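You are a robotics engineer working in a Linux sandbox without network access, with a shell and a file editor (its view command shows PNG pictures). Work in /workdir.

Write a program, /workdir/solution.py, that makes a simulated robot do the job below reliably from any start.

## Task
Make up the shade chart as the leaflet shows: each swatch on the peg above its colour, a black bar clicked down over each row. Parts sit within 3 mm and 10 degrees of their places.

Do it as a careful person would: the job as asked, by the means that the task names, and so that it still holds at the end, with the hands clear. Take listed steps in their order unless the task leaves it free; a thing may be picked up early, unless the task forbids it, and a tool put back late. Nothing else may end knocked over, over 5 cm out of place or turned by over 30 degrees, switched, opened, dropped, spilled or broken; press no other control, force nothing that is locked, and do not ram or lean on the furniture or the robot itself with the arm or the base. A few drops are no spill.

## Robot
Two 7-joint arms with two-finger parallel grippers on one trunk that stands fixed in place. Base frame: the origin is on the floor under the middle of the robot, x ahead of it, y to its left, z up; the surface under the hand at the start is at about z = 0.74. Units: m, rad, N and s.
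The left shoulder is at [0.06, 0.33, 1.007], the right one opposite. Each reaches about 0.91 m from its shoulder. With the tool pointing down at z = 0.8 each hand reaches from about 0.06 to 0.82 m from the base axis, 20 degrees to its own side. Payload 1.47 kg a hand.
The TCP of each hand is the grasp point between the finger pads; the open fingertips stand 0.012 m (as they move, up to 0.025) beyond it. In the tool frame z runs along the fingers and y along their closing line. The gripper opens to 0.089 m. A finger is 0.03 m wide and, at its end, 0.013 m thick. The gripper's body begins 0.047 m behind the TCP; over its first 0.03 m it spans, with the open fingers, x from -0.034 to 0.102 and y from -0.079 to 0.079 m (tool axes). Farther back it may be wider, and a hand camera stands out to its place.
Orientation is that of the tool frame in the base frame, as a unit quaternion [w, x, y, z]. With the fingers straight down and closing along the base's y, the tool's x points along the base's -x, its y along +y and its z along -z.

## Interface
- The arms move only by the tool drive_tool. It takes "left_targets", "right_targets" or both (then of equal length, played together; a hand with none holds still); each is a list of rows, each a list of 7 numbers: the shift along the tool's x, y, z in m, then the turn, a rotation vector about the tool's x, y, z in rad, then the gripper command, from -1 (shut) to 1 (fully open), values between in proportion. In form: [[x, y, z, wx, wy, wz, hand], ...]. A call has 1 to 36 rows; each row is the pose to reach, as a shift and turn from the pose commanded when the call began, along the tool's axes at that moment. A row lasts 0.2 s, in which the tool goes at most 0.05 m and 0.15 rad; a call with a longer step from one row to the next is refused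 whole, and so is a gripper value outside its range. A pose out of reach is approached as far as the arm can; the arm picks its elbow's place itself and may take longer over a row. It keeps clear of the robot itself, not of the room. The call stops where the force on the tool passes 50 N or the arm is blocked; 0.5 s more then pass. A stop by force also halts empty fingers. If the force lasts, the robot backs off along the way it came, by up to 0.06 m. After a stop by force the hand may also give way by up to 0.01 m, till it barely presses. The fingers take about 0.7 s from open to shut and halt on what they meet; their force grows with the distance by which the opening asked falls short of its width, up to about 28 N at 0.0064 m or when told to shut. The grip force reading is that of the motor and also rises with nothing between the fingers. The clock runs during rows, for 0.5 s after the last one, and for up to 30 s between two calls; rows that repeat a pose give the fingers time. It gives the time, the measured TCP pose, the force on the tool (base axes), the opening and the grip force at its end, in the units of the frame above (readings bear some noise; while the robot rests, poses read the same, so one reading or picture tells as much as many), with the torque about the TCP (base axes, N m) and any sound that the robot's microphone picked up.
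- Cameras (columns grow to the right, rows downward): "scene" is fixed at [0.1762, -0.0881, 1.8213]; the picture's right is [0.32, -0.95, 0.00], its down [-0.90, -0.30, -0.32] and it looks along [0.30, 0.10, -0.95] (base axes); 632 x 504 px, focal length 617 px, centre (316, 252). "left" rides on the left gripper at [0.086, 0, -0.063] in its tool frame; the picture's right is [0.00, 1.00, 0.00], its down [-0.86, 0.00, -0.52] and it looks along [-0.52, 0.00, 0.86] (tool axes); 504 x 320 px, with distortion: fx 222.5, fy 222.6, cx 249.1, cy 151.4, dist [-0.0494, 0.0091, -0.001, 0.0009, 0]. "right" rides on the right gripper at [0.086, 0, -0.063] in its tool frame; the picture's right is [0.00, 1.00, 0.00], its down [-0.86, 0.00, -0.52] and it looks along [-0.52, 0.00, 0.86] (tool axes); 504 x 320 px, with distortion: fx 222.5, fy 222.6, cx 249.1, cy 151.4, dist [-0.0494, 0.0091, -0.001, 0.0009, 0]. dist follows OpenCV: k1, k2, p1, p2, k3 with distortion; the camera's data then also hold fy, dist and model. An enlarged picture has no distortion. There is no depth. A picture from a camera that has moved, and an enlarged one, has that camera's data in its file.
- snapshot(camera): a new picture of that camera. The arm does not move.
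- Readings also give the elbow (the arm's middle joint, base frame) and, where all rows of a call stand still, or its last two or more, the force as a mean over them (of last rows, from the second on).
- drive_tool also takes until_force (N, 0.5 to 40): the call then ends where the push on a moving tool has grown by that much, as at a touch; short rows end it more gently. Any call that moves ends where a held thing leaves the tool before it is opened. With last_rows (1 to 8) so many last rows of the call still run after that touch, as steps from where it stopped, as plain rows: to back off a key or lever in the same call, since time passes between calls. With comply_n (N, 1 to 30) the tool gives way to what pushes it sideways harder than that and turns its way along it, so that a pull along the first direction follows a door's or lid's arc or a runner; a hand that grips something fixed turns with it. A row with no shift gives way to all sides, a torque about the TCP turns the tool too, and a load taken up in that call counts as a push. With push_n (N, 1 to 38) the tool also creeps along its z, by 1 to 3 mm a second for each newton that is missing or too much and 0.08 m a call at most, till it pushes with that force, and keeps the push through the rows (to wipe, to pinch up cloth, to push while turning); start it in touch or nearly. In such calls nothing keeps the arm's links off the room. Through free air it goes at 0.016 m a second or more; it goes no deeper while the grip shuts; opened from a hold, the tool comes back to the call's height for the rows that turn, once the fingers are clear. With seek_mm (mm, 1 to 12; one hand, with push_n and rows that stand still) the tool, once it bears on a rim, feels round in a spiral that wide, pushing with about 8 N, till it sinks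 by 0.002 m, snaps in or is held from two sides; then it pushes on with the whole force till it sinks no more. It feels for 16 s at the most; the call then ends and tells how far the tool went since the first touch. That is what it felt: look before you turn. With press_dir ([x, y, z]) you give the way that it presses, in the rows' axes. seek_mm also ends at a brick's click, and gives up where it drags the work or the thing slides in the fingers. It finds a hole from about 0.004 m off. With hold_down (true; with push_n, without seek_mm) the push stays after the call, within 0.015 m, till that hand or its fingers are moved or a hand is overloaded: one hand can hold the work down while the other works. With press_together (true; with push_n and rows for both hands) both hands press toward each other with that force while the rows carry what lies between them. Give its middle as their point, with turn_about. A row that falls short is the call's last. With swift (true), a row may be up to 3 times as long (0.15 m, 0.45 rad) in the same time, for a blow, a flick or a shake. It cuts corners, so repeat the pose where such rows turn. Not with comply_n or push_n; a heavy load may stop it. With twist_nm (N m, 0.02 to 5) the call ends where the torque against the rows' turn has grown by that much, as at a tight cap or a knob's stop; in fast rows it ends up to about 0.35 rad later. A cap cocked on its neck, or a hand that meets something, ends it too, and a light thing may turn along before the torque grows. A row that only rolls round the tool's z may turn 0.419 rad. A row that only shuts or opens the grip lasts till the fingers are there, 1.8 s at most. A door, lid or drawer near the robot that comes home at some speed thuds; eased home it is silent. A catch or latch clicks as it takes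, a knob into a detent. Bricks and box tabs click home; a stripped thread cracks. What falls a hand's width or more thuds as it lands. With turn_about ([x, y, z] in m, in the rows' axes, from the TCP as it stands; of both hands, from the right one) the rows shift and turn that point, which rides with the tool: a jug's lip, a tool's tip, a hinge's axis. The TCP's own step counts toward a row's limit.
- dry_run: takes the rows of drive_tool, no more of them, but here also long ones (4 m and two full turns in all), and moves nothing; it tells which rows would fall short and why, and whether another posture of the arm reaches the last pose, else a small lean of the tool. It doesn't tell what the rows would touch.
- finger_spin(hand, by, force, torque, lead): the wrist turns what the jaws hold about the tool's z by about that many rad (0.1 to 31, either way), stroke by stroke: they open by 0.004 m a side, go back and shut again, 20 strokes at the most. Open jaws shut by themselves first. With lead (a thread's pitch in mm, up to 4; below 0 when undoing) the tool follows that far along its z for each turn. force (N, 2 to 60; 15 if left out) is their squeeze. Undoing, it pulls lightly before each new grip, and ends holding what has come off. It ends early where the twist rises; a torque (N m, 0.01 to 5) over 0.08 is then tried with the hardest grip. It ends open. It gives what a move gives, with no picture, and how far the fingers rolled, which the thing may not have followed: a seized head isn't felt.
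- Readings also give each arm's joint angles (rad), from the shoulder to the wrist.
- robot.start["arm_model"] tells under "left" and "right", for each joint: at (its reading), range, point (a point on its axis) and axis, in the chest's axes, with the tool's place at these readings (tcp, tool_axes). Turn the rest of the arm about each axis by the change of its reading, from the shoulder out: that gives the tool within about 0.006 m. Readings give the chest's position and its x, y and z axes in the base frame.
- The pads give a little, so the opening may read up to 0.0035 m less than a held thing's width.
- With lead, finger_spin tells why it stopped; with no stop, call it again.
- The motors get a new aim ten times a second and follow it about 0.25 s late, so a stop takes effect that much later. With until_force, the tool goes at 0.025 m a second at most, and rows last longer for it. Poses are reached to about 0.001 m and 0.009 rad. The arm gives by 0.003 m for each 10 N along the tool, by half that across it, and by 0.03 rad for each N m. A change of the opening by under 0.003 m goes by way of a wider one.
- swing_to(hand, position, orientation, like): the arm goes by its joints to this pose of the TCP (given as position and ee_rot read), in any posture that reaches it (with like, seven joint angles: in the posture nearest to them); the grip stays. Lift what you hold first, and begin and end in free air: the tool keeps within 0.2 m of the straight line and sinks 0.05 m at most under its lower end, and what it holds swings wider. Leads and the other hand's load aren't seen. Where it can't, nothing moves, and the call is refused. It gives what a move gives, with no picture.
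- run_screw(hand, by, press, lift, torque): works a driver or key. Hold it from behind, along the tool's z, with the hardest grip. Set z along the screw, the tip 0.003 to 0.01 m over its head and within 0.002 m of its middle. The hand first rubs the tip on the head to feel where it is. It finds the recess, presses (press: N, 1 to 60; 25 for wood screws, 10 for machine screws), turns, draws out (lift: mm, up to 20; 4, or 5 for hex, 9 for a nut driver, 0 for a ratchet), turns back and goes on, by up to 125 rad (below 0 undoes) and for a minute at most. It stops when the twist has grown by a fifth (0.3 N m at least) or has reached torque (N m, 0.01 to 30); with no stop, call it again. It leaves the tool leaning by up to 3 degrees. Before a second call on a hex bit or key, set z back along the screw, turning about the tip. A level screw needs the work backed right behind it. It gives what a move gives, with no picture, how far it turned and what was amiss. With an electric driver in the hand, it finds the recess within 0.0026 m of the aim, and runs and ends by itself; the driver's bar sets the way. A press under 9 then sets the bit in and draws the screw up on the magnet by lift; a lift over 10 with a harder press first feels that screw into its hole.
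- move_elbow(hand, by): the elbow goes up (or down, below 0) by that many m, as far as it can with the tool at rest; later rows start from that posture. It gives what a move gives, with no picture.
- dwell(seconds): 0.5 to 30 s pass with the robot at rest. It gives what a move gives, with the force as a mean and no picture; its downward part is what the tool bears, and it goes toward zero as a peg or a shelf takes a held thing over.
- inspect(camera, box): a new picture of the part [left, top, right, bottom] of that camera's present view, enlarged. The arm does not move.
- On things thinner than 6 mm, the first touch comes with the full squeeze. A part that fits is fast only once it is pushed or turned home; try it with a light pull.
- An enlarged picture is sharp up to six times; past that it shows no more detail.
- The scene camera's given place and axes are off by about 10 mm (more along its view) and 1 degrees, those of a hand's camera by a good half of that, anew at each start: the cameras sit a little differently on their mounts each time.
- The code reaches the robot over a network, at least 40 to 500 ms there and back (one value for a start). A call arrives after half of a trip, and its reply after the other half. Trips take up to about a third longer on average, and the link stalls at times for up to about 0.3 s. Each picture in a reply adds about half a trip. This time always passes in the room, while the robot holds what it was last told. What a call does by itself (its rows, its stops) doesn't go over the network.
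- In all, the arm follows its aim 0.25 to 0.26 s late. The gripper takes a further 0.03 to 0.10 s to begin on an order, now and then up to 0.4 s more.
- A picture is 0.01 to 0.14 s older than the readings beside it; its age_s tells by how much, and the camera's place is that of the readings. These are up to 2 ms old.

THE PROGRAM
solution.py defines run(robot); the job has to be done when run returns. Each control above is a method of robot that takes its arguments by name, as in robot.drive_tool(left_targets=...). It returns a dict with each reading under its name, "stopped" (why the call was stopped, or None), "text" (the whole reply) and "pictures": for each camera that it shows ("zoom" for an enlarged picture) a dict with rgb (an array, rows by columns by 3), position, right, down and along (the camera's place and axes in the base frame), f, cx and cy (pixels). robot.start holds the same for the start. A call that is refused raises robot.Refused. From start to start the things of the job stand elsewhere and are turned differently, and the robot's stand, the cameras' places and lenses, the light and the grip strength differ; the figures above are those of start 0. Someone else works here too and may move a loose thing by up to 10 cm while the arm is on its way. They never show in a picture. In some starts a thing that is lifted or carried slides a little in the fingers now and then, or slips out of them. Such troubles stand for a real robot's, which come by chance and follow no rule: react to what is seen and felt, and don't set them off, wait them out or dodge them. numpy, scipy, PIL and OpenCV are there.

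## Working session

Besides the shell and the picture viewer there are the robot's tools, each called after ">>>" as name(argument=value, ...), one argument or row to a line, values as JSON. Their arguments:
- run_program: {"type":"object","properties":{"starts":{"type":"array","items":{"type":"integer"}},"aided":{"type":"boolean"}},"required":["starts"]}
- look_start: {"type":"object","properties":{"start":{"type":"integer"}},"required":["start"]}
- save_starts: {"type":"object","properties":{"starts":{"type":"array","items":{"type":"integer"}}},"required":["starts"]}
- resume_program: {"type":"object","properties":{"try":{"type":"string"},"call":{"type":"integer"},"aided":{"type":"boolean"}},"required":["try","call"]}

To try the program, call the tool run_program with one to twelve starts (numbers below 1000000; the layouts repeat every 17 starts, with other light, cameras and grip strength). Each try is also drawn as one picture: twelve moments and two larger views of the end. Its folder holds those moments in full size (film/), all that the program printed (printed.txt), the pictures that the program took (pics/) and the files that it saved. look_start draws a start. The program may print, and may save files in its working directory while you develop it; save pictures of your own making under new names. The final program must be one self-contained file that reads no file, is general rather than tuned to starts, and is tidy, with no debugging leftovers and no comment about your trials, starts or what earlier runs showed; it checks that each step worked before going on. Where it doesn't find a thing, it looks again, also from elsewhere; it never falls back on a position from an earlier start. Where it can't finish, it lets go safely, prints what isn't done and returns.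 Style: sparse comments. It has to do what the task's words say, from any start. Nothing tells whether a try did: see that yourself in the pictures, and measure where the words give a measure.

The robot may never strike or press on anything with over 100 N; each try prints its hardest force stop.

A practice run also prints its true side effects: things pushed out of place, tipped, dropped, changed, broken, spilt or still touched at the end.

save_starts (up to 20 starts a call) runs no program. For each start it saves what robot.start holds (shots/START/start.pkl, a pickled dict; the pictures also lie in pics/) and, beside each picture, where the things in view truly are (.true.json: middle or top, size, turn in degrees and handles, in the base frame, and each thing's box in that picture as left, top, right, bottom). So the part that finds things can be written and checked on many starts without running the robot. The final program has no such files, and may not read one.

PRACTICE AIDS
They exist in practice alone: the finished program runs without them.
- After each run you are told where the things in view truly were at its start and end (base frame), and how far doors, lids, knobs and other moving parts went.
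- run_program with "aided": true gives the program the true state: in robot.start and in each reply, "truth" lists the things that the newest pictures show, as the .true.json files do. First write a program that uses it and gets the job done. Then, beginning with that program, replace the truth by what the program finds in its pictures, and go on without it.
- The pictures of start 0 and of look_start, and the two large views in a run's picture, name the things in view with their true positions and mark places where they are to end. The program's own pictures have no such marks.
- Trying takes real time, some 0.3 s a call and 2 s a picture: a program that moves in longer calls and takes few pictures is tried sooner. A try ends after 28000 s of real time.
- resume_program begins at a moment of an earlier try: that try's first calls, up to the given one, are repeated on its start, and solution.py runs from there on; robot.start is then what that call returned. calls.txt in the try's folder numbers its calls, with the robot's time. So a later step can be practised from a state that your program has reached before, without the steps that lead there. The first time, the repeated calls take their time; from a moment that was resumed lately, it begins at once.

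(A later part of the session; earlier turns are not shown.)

```bash
cd /workdir; grep -c leant runs/026*/debug.txt | tr '\n' ' '; grep "NOTE\|REFUSED" runs/026*/debug.txt | grep -v "heard: snap\|held thing left\|heard: thud" | cut -c1-260; for s in 36 42; do grep -v "match<review" runs/026_start$s/debug.txt | grep -B14 -A6 "passed its limit" | cut -c1-170; echo; done
```

```text
runs/026_start34/debug.txt:0 runs/026_start36/debug.txt:0 runs/026_start39/debug.txt:0 runs/026_start42/debug.txt:0 runs/026_start45/debug.txt:2 runs/026_start48/debug.txt:0 runs/026_start36/debug.txt:[185 p54] NOTE drive_tool ['drive', 'grip', 'pick_up'] ['stopped in row 1 (left hand): the force on the tool passed its limit at 50 N (the readings are from after the stop); the commanded pose is now the measured one'] stopped in row
runs/026_start36/debug.txt:[400 p115] NOTE drive_tool ['drive', 'slide', 'rise'] ['left hand out of reach, approached as far as the arm can: row 2 (row 2: the arm is stretched; short by 0.009 m and 0.0 rad)'] 
runs/026_start42/debug.txt:[592 p160] REFUSED swing_to it found no way there; nothing moved {'hand': 'right', 'position': [0.7409714597163015, -0.0688148427987539, 0.8522014664200368], 'orientation': [0.07492955354994632, 0.00216250146070346, 0.997186471624807
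runs/026_start42/debug.txt:[796 p207] NOTE drive_tool ['drive', 'grip', 'pick_up'] ['stopped in row 1 (left hand): the force on the tool passed its limit at 50 N (the readings are from after the stop); the commanded pose is now the measured one'] stopped in ro
runs/026_start45/debug.txt:[533 p141] NOTE drive_tool ['drive', 'slide', 'rise'] ['the left forearm leant on something, up to 76 N', 'stopped in row 2 (left hand): the arm was blocked (forearm on something outside); the commanded pose is now the measured one']
runs/026_start45/debug.txt:[534 p141] NOTE swing_to ['swing', 'swing', 'travel'] ['the left forearm leant on something, up to 15 N'] 
runs/026_start48/debug.txt:[917 p253] REFUSED swing_to it found no way there; nothing moved {'hand': 'left', 'position': [0.233564499555992, -0.06853012133897596, 0.8177786424052953], 'orientation': [-0.08874848382571783, 0.9073643634036286, 0.2431275488838069
runs/026_start48/debug.txt:[918 p253] REFUSED swing_to it found no way there; nothing moved {'hand': 'left', 'position': [0.233564499555992, -0.06853012133897596, 0.8177786424052953], 'orientation': [-0.08874848382571783, 0.9073643634036286, 0.2431275488838069
runs/026_start48/debug.txt:[918 p253] REFUSED swing_to it found no way there; nothing moved {'hand': 'left', 'position': [0.23692824347575114, -0.07666407085520566, 0.8237798106312049], 'orientation': [-0.08506652119096068, 0.8955095197261124, 0.33264512967675
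[150 p41] === swatch 3 effort 3 t=298.4
[150 p41] survey leads [array([ 0.6779, -0.0078])]
[150 p41] review
[153 p42]   fit follow_board<look_at_board q 0.95 shift [ 0.6 -0.6  0. ] [0. 0. 0.] true shade d [0.4 1.1 0. ] yaw 0.4 tilt 0
[169 p50] surveyed swatch 3:[0.688 0.001 0.754] swatch 4:[0.766 0.278 0.74 ] swatch 5:[0.559 0.244 0.74 ] swatch 6:[0.656 0.46  0.74 ] swatch 7:[0.735 0.225 0.74 ] swatch
[169 p50] --- done False
[169 p50] === swatch 3 effort 4 t=337.1
[169 p50] handle swatch 3 to_seat True at [0.6877 0.0014 0.754 ] up [0. 0. 1.]
[175 p53]   fit examine<handle q 0.87 shift [0.2 1.2 0.8] [ 6.7 -2.6  1. ] true beige d [0.3 0.4 1.2] yaw -0.0 tilt 7
[175 p53]   fit examine<handle q 0.88 shift [ 0.  0. -0.] [ 0.1 -0.   0.1] true beige d [0.3 0.4 1.3] yaw -0.1 tilt 7
[175 p53] examined swatch 3 at [0.6878 0.0027 0.7548] up [0.0472 0.1177 0.9919] done False true beige d [0.3 0.4 1.3] yaw -0.1 tilt 7
[175 p53] chose left shift least penalty 10.0
[179 p54]   fit match<pick_up q 0.83 shift [ 0.1 -0.1  0.1] [0.1 0.2 0.4] true beige d [0.1 0.7 1.1] yaw -0.5 tilt 7
[184 p54]   descend descend to -0.3 F [ 0.4  0.  -0.1] off [ 0.5 -0.1] heard: thud
[185 p54] NOTE drive_tool ['drive', 'grip', 'pick_up'] ['stopped in row 1 (left hand): the force on the tool passed its limit at 50 N (the readings are from after the sto
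[185 p54] picked left shift opening 0.02 held [-11.5 -23.6  31.6] lean 23 cam side 0.0
[185 p54] set_down
[188 p54] FORCED DROP swing [0.6119 0.127  0.8408]
[190 p54] TROUBLE in set_down Lost forced
[190 p54] let_go
[191 p54] --- done False

[761 p193] === swatch 9 effort 3 t=1581.0
[761 p193] survey leads [array([0.6637, 0.0502])]
[761 p193] review
[764 p194]   fit follow_board<look_at_board q 1.00 shift [-0.9  0.4  0. ] [ 0.   0.  -0.4] true shade d [-0.1  0.4  0. ] yaw 0.3 tilt 0
[780 p203] surveyed swatch 9:[0.63  0.049 0.74 ] swatch 10:[0.865 0.374 0.74 ] swatch 11:[0.785 0.165 0.74 ] swatch 12:[0.581 0.31  0.74 ]
[780 p203] --- done False
[780 p203] === swatch 9 effort 4 t=1611.8
[780 p203] handle swatch 9 to_seat True at [0.63   0.0494 0.74  ] up [0. 0. 1.]
[786 p206]   fit examine<handle q 0.88 shift [-1.4  0.2  0.4] [ 0.8 -0.7  0.5] true purple d [ 0.5  0.  -0.1] yaw -0.9 tilt 0
[786 p206]   fit examine<handle q 0.87 shift [-0.  0.  0.] [0. 0. 0.] true purple d [ 0.5  0.  -0.1] yaw -0.9 tilt 0
[786 p206] examined swatch 9 at [0.6286 0.0496 0.7404] up [0.013  0.0138 0.9998] done False true purple d [ 0.5  0.  -0.1] yaw -0.9 tilt 0
[786 p206] chose left shift least penalty 9.1
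[790 p207]   fit match<pick_up q 0.91 shift [ 0.3  0.2 -0.5] [-0.5 -0.1 -0.6] true purple d [ 0.2 -0.4  0.4] yaw -0.4 tilt 0
[795 p207]   descend descend to 0.3 F [-0.6  0.3 -0.1] off [-0.2 -0.6] 
[796 p207] NOTE drive_tool ['drive', 'grip', 'pick_up'] ['stopped in row 1 (left hand): the force on the tool passed its limit at 50 N (the readings are from after the st
[796 p207] picked left shift opening 0.02 held [  5.4 -23.4  32.9] lean 13 cam side -0.0
[796 p207] set_down
[804 p207]   descend descend to -0.8 F [ 0.4  0.2 -0.6] off [0.3 0.3] 
[807 p207] --- done False
[807 p207] === swatch 9 effort 5 t=1651.0
[807 p207] survey leads [array([0.6086, 0.0927])]
```

```bash
cd /workdir; for s in 36 45 48; do grep -v "match<review\|fit examine\|follow_board" runs/026_start$s/debug.txt | grep -m1 -B8 -A16 "cannot get there" | cut -c1-190; echo; done
```

```text
[654 p166] === swatch 11 effort 6 t=1135.8
[654 p166] handle swatch 11 to_seat True at [0.5827 0.1649 0.752 ] up [ 0.  0. -1.]
[660 p169] examined swatch 11 at [0.5827 0.1648 0.7532] up [ 0.112   0.0044 -0.9937] done False true green d [0.7 0.4 0.8] yaw -179.2 tilt 172
[660 p169] chose left turn least penalty 0.0
[664 p170]   fit match<pick_up q 0.98 shift [-0.7  0.1  0.1] [ 0.  -0.3 -0.2] true green d [1.4 0.3 0.8] yaw -179.3 tilt 172
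[669 p170]   descend descend to 0.2 F [ 1.4 -0.2 -0.2] off [ 0.4 -0.2] 
[670 p170] picked left turn opening 0.0161 held [-7.2 -0.  19.7] lean 68 cam side -0.3
[670 p170] set_down
[672 p170] TROUBLE in set_down NoWay the left arm cannot get there
[672 p170] let_go
[672 p170] set_down
[674 p170] TROUBLE in set_down NoWay the left arm cannot get there
[678 p170]   descend descend to -96.3 F [ 0.4 -0.6  1.1] off [-0.5  0.2] 
[681 p170] --- done False
[681 p170] === swatch 11 effort 9 t=1189.0
[681 p170] survey leads [array([0.6019, 0.2431])]
[681 p170] review
[689 p175] surveyed swatch 11:[0.598 0.229 0.752] swatch 12:[0.474 0.291 0.74 ]
[689 p175] --- done False
[689 p175] === swatch 11 effort 10 t=1197.8
[689 p175] handle swatch 11 to_seat True at [0.5981 0.2291 0.752 ] up [ 0.  0. -1.]
[695 p178] examined swatch 11 at [0.598  0.2285 0.7528] up [ 0.1132  0.0095 -0.9935] done False true green d [0.3 1.3 0.3] yaw -179.2 tilt 172
[695 p178] chose left turn least penalty 0.0
[700 p179]   fit match<pick_up q 0.98 shift [-0.6  0.  -0. ] [ 0.1 -0.5 -0.1] true green d [0.9 1.2 0.5] yaw -179.2 tilt 172
[705 p179]   descend descend to 0.1 F [-0.6  0.7 -0.3] off [-0.1  0.4] 

[76 p29] === swatch 1 effort 5 t=186.1
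[76 p29] handle swatch 1 to_seat True at [0.6552 0.0132 0.766 ] up [ 0.  0. -1.]
[82 p32] examined swatch 1 at [0.6552 0.0128 0.7666] up [ 0.1234  0.0078 -0.9923] done False true black d [ 0.3  0.9 -0.2] yaw -179.2 tilt 172
[82 p32] chose left turn least penalty 0.3
[84 p33]   fit match<pick_up q 0.96 shift [-0.6  0.5 -0.2] [ 0.1 -0.6  0.3] true black d [0.9 0.5 0.2] yaw -178.9 tilt 172
[89 p33]   descend descend to -0.3 F [-0.3 -0.3  1.2] off [-0.5 -0.3] heard: thud
[90 p33] picked left turn opening 0.0158 held [-7.  -0.  19.2] lean 68 cam side -0.3
[90 p33] set_down
[92 p33] TROUBLE in set_down NoWay the left arm cannot get there
[92 p33] let_go
[92 p33] set_down
[94 p33] TROUBLE in set_down NoWay the left arm cannot get there
[98 p33]   descend descend to -110.8 F [-0.3  0.2  1.3] off [1.1 0.6] heard: thud
[101 p33] --- done False
[101 p33] === swatch 1 effort 8 t=230.9
[101 p33] survey leads [array([0.6531, 0.0923])]
[101 p33] review
[118 p41] surveyed swatch 1:[0.653 0.078 0.752] swatch 2:[0.585 0.099 0.74 ] swatch 3:[0.483 0.436 0.74 ] swatch 4:[0.664 0.249 0.74 ] swatch 5:[0.66  0.369 0.74 ] swatch 6:[0.495 0.094 0.74
[118 p41] --- done False
[118 p41] === swatch 1 effort 9 t=269.3
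[118 p41] handle swatch 1 to_seat True at [0.6528 0.0775 0.752 ] up [ 0.  0. -1.]
[124 p44] examined swatch 1 at [0.6536 0.078  0.7515] up [ 0.1253  0.031  -0.9916] done False true black d [-0.8  0.5 -1.4] yaw -178.8 tilt 172
[124 p44] chose left turn least penalty 0.5
[128 p45]   fit match<pick_up q 0.96 shift [-1.8 -0.5 -0.5] [ 0.2 -0.8 -0.1] true black d [ 1.1  1.  -0.6] yaw -178.9 tilt 172
[133 p45]   descend descend to -0.3 F [-0.6  0.   0.5] off [-0.   0.4] heard: thud

[584 p161] === swatch 6 effort 6 t=1195.1
[584 p161] handle swatch 6 to_seat True at [0.5154 0.2353 0.7576] up [ 0.0581  0.0363 -0.9976]
[590 p164] examined swatch 6 at [0.5154 0.235  0.7526] up [ 0.1025  0.0139 -0.9946] done False true orange d [0.6 0.2 0.4] yaw 180.0 tilt 172
[590 p164] chose right turn least penalty 0.0
[596 p165]   fit match<pick_up q 0.97 shift [0.9 0.4 0.2] [ 0.   0.  -0.2] true orange d [-0.2 -0.3  0.2] yaw 179.7 tilt 172
[601 p165]   descend descend to 0.5 F [ 0.3 -0.5 -1.1] off [0.1 0.1] 
[602 p165] picked right turn opening 0.0161 held [-6.7 -0.  19.5] lean 68 cam side -0.3
[602 p165] set_down
[604 p165] TROUBLE in set_down NoWay the right arm cannot get there
[604 p165] let_go
[604 p165] set_down
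[606 p165] TROUBLE in set_down NoWay the right arm cannot get there
[610 p165]   descend descend to -95.3 F [-0.2 -0.1  0.4] off [0.  0.3] 
[613 p165] --- done False
[613 p165] === swatch 6 effort 9 t=1258.1
[613 p165] survey leads [array([0.4327, 0.2332])]
[613 p165] review
[625 p171] surveyed swatch 6:[0.449 0.235 0.752] swatch 7:[0.367 0.392 0.74 ] swatch 8:[0.412 0.188 0.752] swatch 9:[0.291 0.189 0.752] swatch 10:[0.361 0.108 0.74 ] swatch 11:[0.483 0.078 0
[625 p171] --- done False
[625 p171] === swatch 6 effort 10 t=1287.6
[625 p171] handle swatch 6 to_seat True at [0.4489 0.2345 0.752 ] up [ 0.  0. -1.]
[631 p174] examined swatch 6 at [0.4492 0.2338 0.7528] up [ 0.1141  0.022  -0.9932] done False true orange d [0.3 0.2 0.3] yaw -179.3 tilt 172
[631 p174] chose left shift least penalty 8.1
[633 p175]   fit match<pick_up q 0.97 shift [-0.2  0.  -0.1] [ 0.2 -0.5 -0.3] true orange d [0.6 0.1 0.6] yaw -179.6 tilt 172
[638 p175]   descend descend to 0.2 F [0.1 0.  0.3] off [0.3 0.7] 
```

```bash
cd /workdir; ls; ls src dev runs; wc -l src/*.py; cat dev/build.sh
```

```text
__pycache__
dev
pics
runs
shots
solution.py
src
start0
view
dev:
base.py
build.sh
colours.pkl
colours2.pkl
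drops.py
e0.py
e1.py
e10.py
e11.py
e2.py
e3.py
e4.py
e5.py
e6.py
e7.py
e8.py
e9.py
ed.py
fake.py
harness.py
kin.py
load.py
m1.py
m2.py
m3.py
m4.py
m5.py
m6.py
m7.py
mont.py
old
ortho.py
rooms.pkl
t1.py
t10.py
t11.py
t12.py
t13.py
t14.py
t15.py
t16.py
t17.py
t18.py
t19.py
t2.py
t20.py
t21.py
t22.py
t23.py
t24.py
t25.py
t26.py
t27.py
t28.py
t3.py
t4.py
t5.py
t6.py
t7.py
t8.py
t9.py
truth.py
u1.py
u10.py
u11.py
u12.py
u13.py
u14.py
u15.py
u16.py
u17.py
u2.py
u3.py
u4.py
u5.py
u6.py
u7.py
u8.py
u9.py
v1.py
v2.py
v3.py
v4.py
v5.py
v6.py
v7.py
w1.py
w2.py
w3.py

runs:
002_start1
003_start0
004_start0
005_start0
006_start0
007_start0
008_start0
009_start1
009_start10
009_start13
009_start14
009_start16
009_start3
009_start5
009_start7
009_start8
009_start9
010_start0
011_start1
011_start13
011_start14
011_start8
012_start1
012_start10
012_start5
012_start8
012_start9
013_start10
014_start10
015_start10
016_start10
016_start2
016_start3
016_start4
016_start6
016_start8
017_start0
017_start11
017_start12
017_start5
017_start7
018_start0
018_start11
018_start15
018_start7
019_start5
020_start6
021_start10
021_start2
021_start6
021_start8
022_start1
022_start14
023_start0
023_start11
023_start14
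023_start5
023_start7
023_start9
024_start7
025_start18
025_start20
025_start21
025_start23
025_start29
025_start30
025_start32
025_start33
026_start34
026_start36
026_start39
026_start42
026_start45
026_start48

src:
p0_head.py
p1_picture.py
p2_board.py
p3_fit.py
p4_room.py
p5_parts.py
p5z_grips.py
p6_body.py
p7_plan.py
p8_arm.py
p9_job.py
   92 src/p0_head.py
   83 src/p1_picture.py
   47 src/p2_board.py
  128 src/p3_fit.py
   29 src/p4_room.py
  186 src/p5_parts.py
   88 src/p5z_grips.py
  110 src/p6_body.py
   73 src/p7_plan.py
  170 src/p8_arm.py
  518 src/p9_job.py
 1524 total
#!/bin/bash
cd /workdir; cat src/p*.py > /tmp/body.py
if [ -z "$1" ]; then cp /tmp/body.py solution.py; else cat /tmp/body.py dev/harness.py dev/$1.py > solution.py; fi
python -m py_compile solution.py && wc -l solution.py
```

```bash
cd /workdir; cat src/p6_body.py src/p7_plan.py
```

```text
def revolve(axis, angles):
    K, a = np.cross(np.eye(3), axis), angles[:, None, None]
    return np.eye(3) + np.sin(a) * K + (1 - np.cos(a)) * (K @ K)


class Linkage:
    """The kinematics and the bulk of one arm, for many postures at once."""

    # Spheres in the tool frame: x, y, z, radius.
    HAND = np.array([(x, y, z, 0.022) for x in (-0.014, 0.014) for y in (-0.058, 0, 0.058) for z in (-0.067, -0.11)]
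                    + [(0.086, 0, -0.065, 0.024), (0.05, 0, -0.075, 0.025)]
                    + [(0, 0, z, 0.05) for z in (-0.15, -0.205, -0.26)])
    TIPS = np.array([(x, y, z, 0.006) for x in (-0.011, 0.011) for y, z in ((-0.05, 0.006), (0, 0.019), (0.05, 0.006))])

    def __init__(self, start, side):
        model = start['arm_model'][side]
        self.outward = 1 if side == 'left' else -1
        self.at, limits = np.array(model['at']), np.array(model['range'])
        self.points = np.array(model['point']) + start['chest position']
        self.axes = np.array(model['axis']) / norm(model['axis'], axis=1)[:, None]
        self.tool = pose(*(np.array(model['tcp']) + start['chest position']))
        self.tool[:3, :3] = Rotation.from_matrix(np.transpose(model['tool_axes'])).as_matrix()
        self.shoulder = self.points[0]
        self.low = np.maximum(limits[:, 0] + 0.12, (-9, -9, -9, 0.62, -9, 0.33, -9))
        self.high = np.minimum(limits[:, 1] - 0.12, (9, 9, 9, 2.85, 9, 2.1, 9))

    def forward(self, q):
        T = np.tile(np.eye(4), (len(q), 1, 1))
        points, axes = [], []
        for i in range(7):
            points.append(apply(T, self.points[i]))
            axes.append(T[:, :3, :3] @ self.axes[i])
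            T[:, :3, :3] = T[:, :3, :3] @ revolve(self.axes[i], q[:, i] - self.at[i])
            T[:, :3, 3] = points[-1] - T[:, :3, :3] @ self.points[i]
        return T @ self.tool, np.stack(points, 1), np.stack(axes, 1)

    def guess(self, targets, swivel):
        reach = apply(targets, (0, 0, -0.247)) - self.shoulder
        q = np.tile([0, 0.5, 0, 1.6, 0, 1.0, 0], (len(targets), 1))
        q[:, 2] = 2 * swivel * self.axes[0, 2]
        q[:, 0] = np.arctan2(reach[:, 1], reach[:, 0]) * self.axes[0, 2] - q[:, 2]
        tool, _, axes = self.forward(q)
        D = inv(tool) @ targets
        q[:, 6] = np.arctan2(D[:, 1, 0] - D[:, 0, 1], D[:, 0, 0] + D[:, 1, 1]) * (axes[:, 6] * tool[:, :3, 2]).sum(1)
        return q

    def converge(self, q, targets, swivel=None):
        """Move postures to the targets, by the least motion unless the elbow's swivel to the right is given."""
        q, todo = q.copy(), np.arange(len(q))
        for _ in range(20):
            tool, points, axes = self.forward(q[todo])
            turn = Rotation.from_matrix(targets[todo, :3, :3] @ np.swapaxes(tool[:, :3, :3], 1, 2)).as_rotvec()
            error = np.c_[targets[todo, :3, 3] - tool[:, :3, 3], 0.3 * turn]
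            J = np.concatenate([np.cross(axes, tool[:, None, :3, 3] - points), 0.3 * axes], 2)
            if swivel is not None:
                error = np.c_[error, 0.3 * (swivel[todo] - axes[:, 3, 2])]
                J = np.concatenate([J, 0.3 * np.cross(axes, axes[:, 3:4])[..., 2:] * (np.arange(7) < 3)[:, None]], 2)
            step = np.linalg.solve(J @ np.swapaxes(J, 1, 2) + 2e-5 * np.eye(7), J @ error[..., None])[..., 0]
            q[todo] += step / np.maximum(1, abs(step).max(1, keepdims=True) / 0.5)
            q[:, [3, 5]] = np.maximum(q[:, [3, 5]], self.low[[3, 5]] + 1e-3)
            todo = todo[norm(error, axis=1) > 3e-4]
            if not len(todo):
                break
        return q, ~np.isin(np.arange(len(q)), todo)

    def in_range(self, q):
        return ((q > self.low) & (q < self.high)).all(1)

    def solve(self, targets, swivel):
        """Postures that reach the targets, and which of them do."""
        q, good = self.converge(self.guess(targets, swivel), targets, swivel)
        twisted = np.cos(q[:, 2]) < 0
        q[twisted, :3] = q[twisted, :3] * (1, -1, 1) + (np.pi, 0, np.pi)
        q = (q + np.pi) % (2 * np.pi) - np.pi
        return q, good & self.in_range(q)

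    def spheres(self, q):
        """The tool's poses, and middles and radii of spheres that cover column, upper arm, forearm and hand."""
        tool, points, axes = self.forward(q)
        shoulder, elbow, wrist, out = points[:, 1], points[:, 3], points[:, 5], self.outward * axes
        links = [shoulder - (0, 0, 0.16), shoulder - (0, 0, 0.08), shoulder, (shoulder + points[:, 2]) / 2,
                 points[:, 2], elbow + 0.085 * out[:, 3], elbow + 0.02 * out[:, 3], 0.65 * elbow + 0.35 * wrist,
                 0.3 * elbow + 0.7 * wrist + 0.06 * out[:, 5], wrist + 0.072 * out[:, 5], wrist]
        middles = np.concatenate([np.stack(links, 1), apply(tool, self.HAND[:, :3])], 1)
        return tool, middles, np.r_[np.full(len(links), 0.05), self.HAND[:, 3]]


class Room:
    """What the arms have to keep clear of."""

    def __init__(self, wall, board, leaflet):
        self.wall, self.board, self.leaflet = wall, board, leaflet

    def upright_gaps(self, middles, radii):
        x, y, z = np.moveaxis(apply(inv(self.leaflet), middles), -1, 0)
        sine, cosine = np.sin(LEAFLET_LEAN), np.cos(LEAFLET_LEAN)
        leaflet = np.max([z * cosine - x * sine, abs(y) - LEAFLET_WIDTH / 2, z - LEAFLET_LENGTH * sine], 0)
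        behind = self.leaflet[0, 3] + 0.22 - middles[..., 0]
        return (np.stack([self.wall - middles[..., 1], leaflet, behind], 1) - radii).min(-1)

    def off_board(self, points):
        """How far outside the board's outline points are."""
        return (abs(apply(inv(self.board), points)[..., :2]) - BOARD[:2]).max(-1)

    def height(self, middles, radii):
        """Above the table, or above the pegs where the board is."""
        pegs = BOARD[2] + PEG_TOP
        return (middles[..., 2] - radii - TABLE - np.clip(pegs + radii - self.off_board(middles), 0, pegs)).min(-1)


class Planner:
    """Finds postures for one arm and ways between them."""

    SWIVELS = (0.3, 0.1, 0.55)
    MARGINS = np.array([0.012, 0.02, 0.02, 0.04, 0.04, 0.008, 0.03])
    # At the work the hand moves slowly, so it may come this much nearer if it has to.
    SLACK = np.array([0, 0.014, 0, 0, 0, 0, np.inf])

    def __init__(self, start, side, room):
        self.linkage, self.room = Linkage(start, side), room
        self.q = self.rest = np.array(start[side + '_joint angles'])
        self.other, self.random = None, np.random.default_rng(0)

    def gaps(self, q, load):
        """Room to spare toward wall, leaflet, back wall, the arm itself, the resting arm, and under hand and load."""
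        tool, middles, radii = self.linkage.spheres(q)
        _, others, other_radii = self.other.linkage.spheres(self.other.rest[None])
        apart = (cdist(middles.reshape(-1, 3), others[0]) - other_radii).min(1).reshape(len(q), -1) - radii
        folded = norm(middles[:, 9:, None] - middles[:, None, :4], axis=-1).min(2) - radii[9:] - radii[0]
        load = np.vstack([Linkage.TIPS, load])
        ends = apply(tool, load[:, :3])
        upright = self.room.upright_gaps(np.concatenate([middles, ends], 1), np.r_[radii, load[:, 3]])
        heights = np.c_[self.room.height(middles, radii), self.room.height(ends, load[:, 3])]
        return tool, np.c_[upright, folded.min(1), apart.min(1), heights] - self.MARGINS

    def postures(self, chains, load=NO_LOAD):
        """For each chain of tool poses the best posture at its first pose, and its cost (infinite if there is none)."""
        swivel = np.repeat(self.SWIVELS, len(chains))
        chains = np.concatenate([chains] * len(self.SWIVELS))
        first, good = self.linkage.solve(chains[:, 0], swivel)
        cost = np.where(good, 0.3 * abs(swivel - self.SWIVELS[0]), np.inf)
        for k in range(chains.shape[1]):
            live = np.flatnonzero(np.isfinite(cost))
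            if not len(live):
                break
            q, good = self.linkage.converge(first[live], chains[live, k])
            gaps = self.gaps(q, load)[1]
            good &= self.linkage.in_range(q) & (gaps > -self.SLACK).all(1) & (abs(q - first[live]).max(1) < 1)
            gap = gaps[:, :5].min(1)
            strains = (15 * (0.03 - gap), -600 * gap, 0.3 - abs(q[:, 1]), 0.9 - q[:, 3],
                       0.6 * (abs(q[:, 4]) - 1.6), 0.55 - q[:, 5])
            cost[live] += np.where(good, np.maximum(strains, 0).sum(0) / chains.shape[1], np.inf)
        cost = cost.reshape(len(self.SWIVELS), -1)
        return first.reshape(*cost.shape, 7)[cost.argmin(0), np.arange(cost.shape[1])], cost.min(0)

    def swings(self, starts, ends, load, least):
        """The lengths of straight swings in joint space; infinite where one is not clear or strays."""
        along = np.linspace(0, 1, 20)[:, None]
        tool, gaps = self.gaps((starts[:, None] + along * (ends - starts)[:, None]).reshape(-1, 7), load)
        path = tool[:, :3, 3].reshape(len(starts), -1, 3)
        stray = norm(path - path[:, :1] - along * (path[:, -1:] - path[:, :1]), axis=-1).max(1)
        sink = path[:, [0, -1], 2].min(1) - path[..., 2].min(1)
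        clear = (gaps >= least).reshape(len(starts), -1).all(1) & (stray < 0.15) & (sink < 0.035)
        length = norm(np.diff(path, axis=1) * (1, 1, 2), axis=-1).sum(1) + 0.05 * norm(ends - starts, axis=1)
        return np.where(clear, length, np.inf)

    def route(self, start, goal, load, direct=True):
        """The postures to swing through on the way to the goal, or None."""
        least = np.minimum(self.gaps(np.array([start, goal]), load)[1].min(0) - 0.004, 0)
        if direct and np.isfinite(self.swings(start[None], goal[None], load, least)[0]):
            return [goal]
        for spread in (0.08, 0.2, 0.4):
            share = np.repeat(self.random.uniform(0.1, 0.9, (150, 2)), (6, 1), axis=1)
            vias = start + share * (goal - start) + self.random.normal(0, spread, (150, 7))
            vias = np.clip(vias, self.linkage.low, self.linkage.high)
            vias = vias[(self.gaps(vias, load)[1] > 0.005).all(1)]
            if len(vias):
                length = sum(self.swings(vias, np.tile(end, (len(vias), 1)), load, least) for end in (start, goal))
                if np.isfinite(length.min()):
                    return [vias[length.argmin()], goal]
        return None
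```

```bash
cd /workdir; cat src/p8_arm.py src/p5z_grips.py
```

```text
def twist(T):
    return np.r_[T[:3, 3], Rotation.from_matrix(T[:3, :3]).as_rotvec()]


class Arm(Planner):
    """One arm with its hand and camera."""

    PARKING = {'left': (0.33, 0.30, 1.1), 'right': (0.36, -0.46, 1.0)}

    def __init__(self, robot, side, room):
        super().__init__(robot.start, side, room)
        self.robot, self.side = robot, side
        self.read(robot.start)
        self.lens, self.lens_tool, self.aim = Picture(robot.start['pictures'][side]), self.T, self.T
        self.mount, self.width, self.parked = np.zeros(6), FULL_OPEN, False
        self.held, self.bulk, self.heard = None, NO_LOAD, ''

    @property
    def load(self):
        return NO_LOAD if self.held is None else np.c_[apply(self.held, self.bulk[:, :3]), self.bulk[:, 3]]

    def read(self, reply):
        w, *xyz = reply[self.side + '_ee_rot']
        self.T = pose(*reply[self.side + '_position'])
        self.T[:3, :3] = Rotation.from_quat([*xyz, w]).as_matrix()
        self.q = np.array(reply[self.side + '_joint angles'])
        self.opening, self.force = reply[self.side + '_opening'], np.array(reply[self.side + '_contact_force'])

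    def command(self, control, target, **arguments):
        """Send a move; tell whether something stopped it."""
        try:
            reply = control(**arguments)
        except self.robot.Refused as refusal:
            raise NoWay(f'the {self.side} arm was refused a move: {refusal}') from refusal
        self.read(reply)
        self.aim, self.parked = self.T if reply['stopped'] else target, False
        self.heard += ''.join(line for line in reply['text'].splitlines() if line.startswith('heard'))
        if self.held is not None and self.opening < 0.006:
            self.held = None
            raise Lost('it slipped out of the fingers')
        return bool(reply['stopped'])

    def drive(self, rows, target, **options):
        rows = [[*row.tolist(), 2 * self.width / FULL_OPEN - 1] for row in rows]
        return self.command(self.robot.drive_tool, target, **{self.side + '_targets': rows}, **options)

    def slide(self, target, **options):
        """A straight move of the tool; it makes up for most of the last move's error."""
        row = twist(inv(self.T) @ target) - 0.3 * twist(inv(self.T) @ self.aim)
        n = int(min(36, 1 + max(norm(row[:3]) / 0.025, norm(row[3:]) / 0.12)))
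        return self.drive([row * k / n for k in range(1, n + 1)], target, **options)

    def grip(self, width):
        self.width = min(float(width), FULL_OPEN)
        self.drive([np.zeros(6)], self.aim)

    def descend(self, target, heights, force):
        """Step down toward a pose until the hand meets that force; tell how far above the pose it then is."""
        for height in heights:
            if self.slide(raised(target, height), until_force=force) or self.force[2] > force:
                break
        return self.T[2, 3] - target[2, 3]

    def rise(self):
        """Straight up, and back along the fingers, until the hand is over everything on the table."""
        if self.gaps(self.q[None], self.load)[1][0, -2:].min() < 0.01:
            start = self.T
            self.slide(raised(start, 0.02))
            self.slide(approach(start)[0])

    def release(self, play):
        width, self.held = self.opening + play, None
        self.grip(width)
        self.rise()

    def swing(self, goal):
        """In stages where the load would tip far in one go."""
        up = self.linkage.forward(np.linspace(self.q, goal, 20))[0][:, 2, :3]
        tipping = 0 if self.held is None else norm(np.diff(up, axis=0), axis=1).sum()
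        for q in np.linspace(self.q, goal, 2 + int(tipping / 0.45))[1:]:
            target = self.linkage.forward(q[None])[0][0]
            *xyz, w = Rotation.from_matrix(target[:3, :3]).as_quat().tolist()
            if self.command(self.robot.swing_to, target, hand=self.side, position=target[:3, 3].tolist(),
                            orientation=[w, *xyz], like=q.tolist()):
                raise Trouble(f'the {self.side} arm was stopped on its way')

    def detour(self, goal):
        """A way to a posture by way of one high over the table."""
        middle = self.room.board[:3, 3] + (-0.05, 0.15 * self.linkage.outward, 0)
        stops, cost = self.postures(self.lookouts(middle, 0.28)[0][:, None], self.load)
        for k in np.argsort(cost + abs(stops - (self.q + goal) / 2).max(1))[:4]:
            legs = self.route(self.q, stops[k], self.load), self.route(stops[k], goal, self.load)
            if np.isfinite(cost[k]) and all(legs):
                return legs[0] + legs[1]
        raise NoWay(f'the {self.side} arm finds no way')

    def travel(self, goal):
        """Swing to a posture; where a swing is refused, try another way."""
        for attempt in range(3):
            way = self.route(self.q, goal, self.load, direct=attempt == 0) or self.detour(goal)
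            with contextlib.suppress(NoWay):
                for q in way:
                    self.swing(q)
                return
        raise NoWay(f'the {self.side} arm is refused every way')

    def go(self, chains, penalty=0.0):
        """Go to the first pose of the best of these chains of poses, and tell which that is."""
        self.rise()
        q, cost = self.postures(chains, self.load)
        cost += penalty + 0.06 * abs(q - self.q).max(1)
        for k in np.argsort(cost)[:min(5, np.isfinite(cost).sum())]:
            with contextlib.suppress(NoWay):
                self.travel(q[k])
                return k
        raise NoWay(f'the {self.side} arm cannot get there')

    def park(self):
        if not self.parked:
            poses = pose(*self.PARKING[self.side], self.linkage.outward * np.arange(0, 3, 0.5)) @ TOOL_DOWN
            self.go(poses[:, None], np.arange(len(poses)))
            self.rest, self.parked = self.q, True

    def take_turn(self):
        """Get the other arm out of the way, and the fingers out of the camera's view."""
        self.other.park()
        if self.held is None and self.width < FULL_OPEN:
            self.rise()
            self.grip(FULL_OPEN)

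    def lookouts(self, point, distance):
        """Tool poses from which the camera faces a point, and how slanted each view is."""
        yaw, lean, aside = grid(np.linspace(-np.pi, np.pi, 12, endpoint=False), (-0.2, 0.1, 0.4, 0.7), (0.1, 0.3)).T
        T = pose(*point, yaw, lean) @ TOOL_DOWN
        sight = np.stack([-np.sin(CAMERA_TILT - aside), 0 * yaw, np.cos(CAMERA_TILT - aside)], -1)
        return T @ pose(*(-distance * sight - CAMERA).T), abs(CAMERA_TILT - aside - lean)

    def look(self, points=None):
        """A picture from the hand's camera, enlarged to these points of the room if any are given."""
        if points is None:
            data = self.robot.snapshot(camera=self.side)['pictures'][self.side]
        else:
            data = self.robot.inspect(camera=self.side, box=self.window(points))['pictures']['zoom']
        picture = Picture(data, self.mount)
        finger = np.vstack([grid((-PAD, PAD), (0, 0.013), [0]), grid((-PAD, PAD), (0, 0.022), [-0.055])])
        for side in (1, -1):
            picture.hide(apply(self.T, (finger + (0, self.opening / 2, fingertip(self.opening))) * (1, side, 1)))
        return picture

    def window(self, points):
        pixels = self.lens.remount(self.mount).project(apply(self.lens_tool @ inv(self.T), points))
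        size = np.array(self.lens.log.shape[1::-1])
        pixels = np.clip(pixels, 0, size)
        half = size / 2 * np.clip(1.2 * (np.ptp(pixels, axis=0) / size).max(), 0.2, 1)
        middle = np.clip((pixels.min(0) + pixels.max(0)) / 2, half, size - half)
        return np.r_[middle - half, middle + half].round().astype(int).tolist()

    def views(self, point, distances, half=None):
        """Pictures of a place: the first from straight above, the others from directions as different as can be."""
        self.take_turn()
        pictures, taken = [], []
        for distance in distances:
            poses, slant = self.lookouts(point, distance)
            places, axes = apply(poses, CAMERA) - point, poses[:, :3, :3].reshape(-1, 9)
            traits = np.c_[2 * places / distance, axes]
            taken.append(traits[self.go(poses[:, None], -cdist(traits, taken).min(1) if taken else slant)])
            pictures.append(self.look(None if half is None else point + grid((-half, half), (-half, half), [0])))
        return pictures


SWATCH_POINTS = np.vstack([TUFT_POINTS, box(*TAB), edge(rectangle(*TAB), 0.005)[:, :3],
                           grid(np.linspace(-0.045, -0.015, 5), [0], [0.009])])
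BAR_POINTS = np.vstack([edge(rectangle(*BAR[:2], z), 0.008)[:, :3] for z in (0, BAR[2])])
BOARD_POINTS = np.vstack([edge(rectangle(*BOARD[:2], 0), 0.008)[:, :3],
                          *(peg + box(0.004, 0.002, PEG_TOP) for peg in PEGS),
                          *(ring(at, 0.0065, 0.0065, 6) for at in grid(ROWS, (-POST_Y, POST_Y), [POST_SHOULDER])),
                          grid(ROWS, (-POST_Y, POST_Y), [POST_TOP])])


def fingertip(opening):
    """How far the fingers end beyond the TCP."""
    return TIP - FINGER_LINK + np.sqrt(FINGER_LINK ** 2 - np.maximum(opening / 2 - 0.009, 0) ** 2)


def hand_poses(x, y, yaw, lean, clearance, width=0.0):
    """Tool poses that bring the fingertips to a place, so high over its level; leaning puts the camera on top."""
    tip = fingertip(width)
    ahead = -tip * np.sin(lean) + PAD * np.clip(lean / 0.7, -1, 1) * np.cos(lean)
    height = clearance + tip * np.cos(lean) + PAD * abs(np.sin(lean))
    return pose(x, y, height, yaw) @ pose(-ahead, pitch=lean) @ TOOL_DOWN


def approach(T):
    """For tool poses at the work: the pose from which the hand comes down, and the pose itself."""
    return np.stack([raised(T @ pose(z=-0.035), 0.035), T], -3)


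def resting(T, points):
    """The same attitude, with the middle of the points over the origin and the lowest of them on its level."""
    points = apply(T, points)
    return pose(*-points.mean(0)[:2], -points[:, 2].min()) @ T


class Grips:
    """Ways to take hold of a thing to seat, turn or shift it: tool poses in its frame, widths, and penalties."""

    def __init__(self, use, poses, widths, penalties):
        self.use, self.poses, self.widths, self.penalties = use, poses, widths + 0 * penalties, penalties

    @classmethod
    def on_tab(cls):
        """Set back a little, so that the pads stay clear of the tuft."""
        yaw, lean, clearance = grid((0, np.pi), (-0.3, -0.15, 0, 0.2, 0.4, 0.6, 0.8, 0.95), (0.002, 0.0055)).T
        poses = pose(0.0025) @ hand_poses(0, 0, yaw, lean, clearance)
        return cls('seat', poses, 2 * TAB[1], 0.8 * abs(lean) + 0.05 * yaw + 300 * (clearance - 0.002))

    @classmethod
    def from_behind(cls):
        """Low from behind the tab of a swatch that lies upside down."""
        lean = np.array([1.0, 1.1, 1.2, 1.3])
        return cls('turn', TURNED_OVER @ hand_poses(-0.003, 0, 0, lean, 0.003), 2 * TAB[1], 5 * (1.3 - lean))

    @classmethod
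    def anyhow(cls, T):
        """With the fingertips level, on the tab or the tuft of a swatch that lies in any attitude."""
        yaws, leans = np.radians(np.arange(0, 360, 15)), (-0.25, 0, 0.4, 0.8, 1.15)
        x, yaw, lean, depth = grid((0, -0.034), yaws, leans, (0.004, 0.001)).T
        frames = inv(T) @ pose(*apply(T, np.c_[x, 0 * x, 0.006 + 0.03 * x]).T, heading(T) + yaw)
        points = apply(inv(frames), SWATCH_POINTS)
        across = np.where((abs(points[..., 0]) < PAD) & (points[..., 2] > -depth[:, None]), points[..., 1], np.nan)
        low, high = np.nanmin(across, 1), np.nanmax(across, 1)
        poses = frames @ hand_poses(0, (low + high) / 2, 0, lean, -depth, high - low)
        return cls('shift', poses, high - low, 0.5 * abs(lean) + 2 * abs(np.sin(yaw)) - 15 * x + 400 * (0.004 - depth))

    @classmethod
    def on_bar(cls):
        """Off its middle, so that the hand's camera sees one of the holes."""
        places, leans = (-0.04, -0.057, -0.075, -0.095), (-0.2, 0, 0.25, 0.5, 0.8)
        x, yaw, lean, clearance = grid(places, (0, np.pi), leans, (0.0015, 0.004)).T
        poses = pose(yaw=yaw) @ hand_poses(x, 0, 0, lean, clearance)
        return cls('seat', poses, 2 * BAR[1], abs(lean) - 30 * (x + 0.04) + 400 * (clearance - 0.0015))


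def crowding(tools, widths, room, obstacles):
    """How much other things are in the way of the hand at these poses, and the play that its fingers can have there."""
    plays = np.array([0.012, 0.007, 0.004])
    half, tip = widths[:, None] / 2, fingertip(widths)[:, None]
    x, y, z = np.moveaxis(apply(inv(tools), obstacles), -1, 0)
    body = np.max([abs(x - 0.034) - 0.068, abs(y) - 0.079, z + 0.047], 0).min(1) - 0.002
    clear = np.max([abs(x) - PAD, z - tip, half - 0.002 - abs(y)], 0)
    outside = abs(y) - half - FINGER - 0.16 * np.maximum(tip - z, 0)
    gaps = np.array([np.minimum(body, np.maximum(clear, outside - play / 2).min(1)) for play in plays])
    penalties = 400 * np.maximum(0.003 - gaps, 0) + 10 * (gaps < 0) + 80 * (plays[0] - plays)[:, None]
    corners = apply(tools, grid((-1, 1), (-1, 1), [1]) * np.c_[PAD + 0 * tip, half + FINGER + 0.004, tip][:, None])
    sunk = (TABLE + BOARD[2] * (room.off_board(corners) < 0) - corners[..., 2]).max(1)
    return penalties.min(0) + 10 * (sunk > 0.001) + 400 * np.maximum(sunk, 0), plays[penalties.argmin(0)]
```

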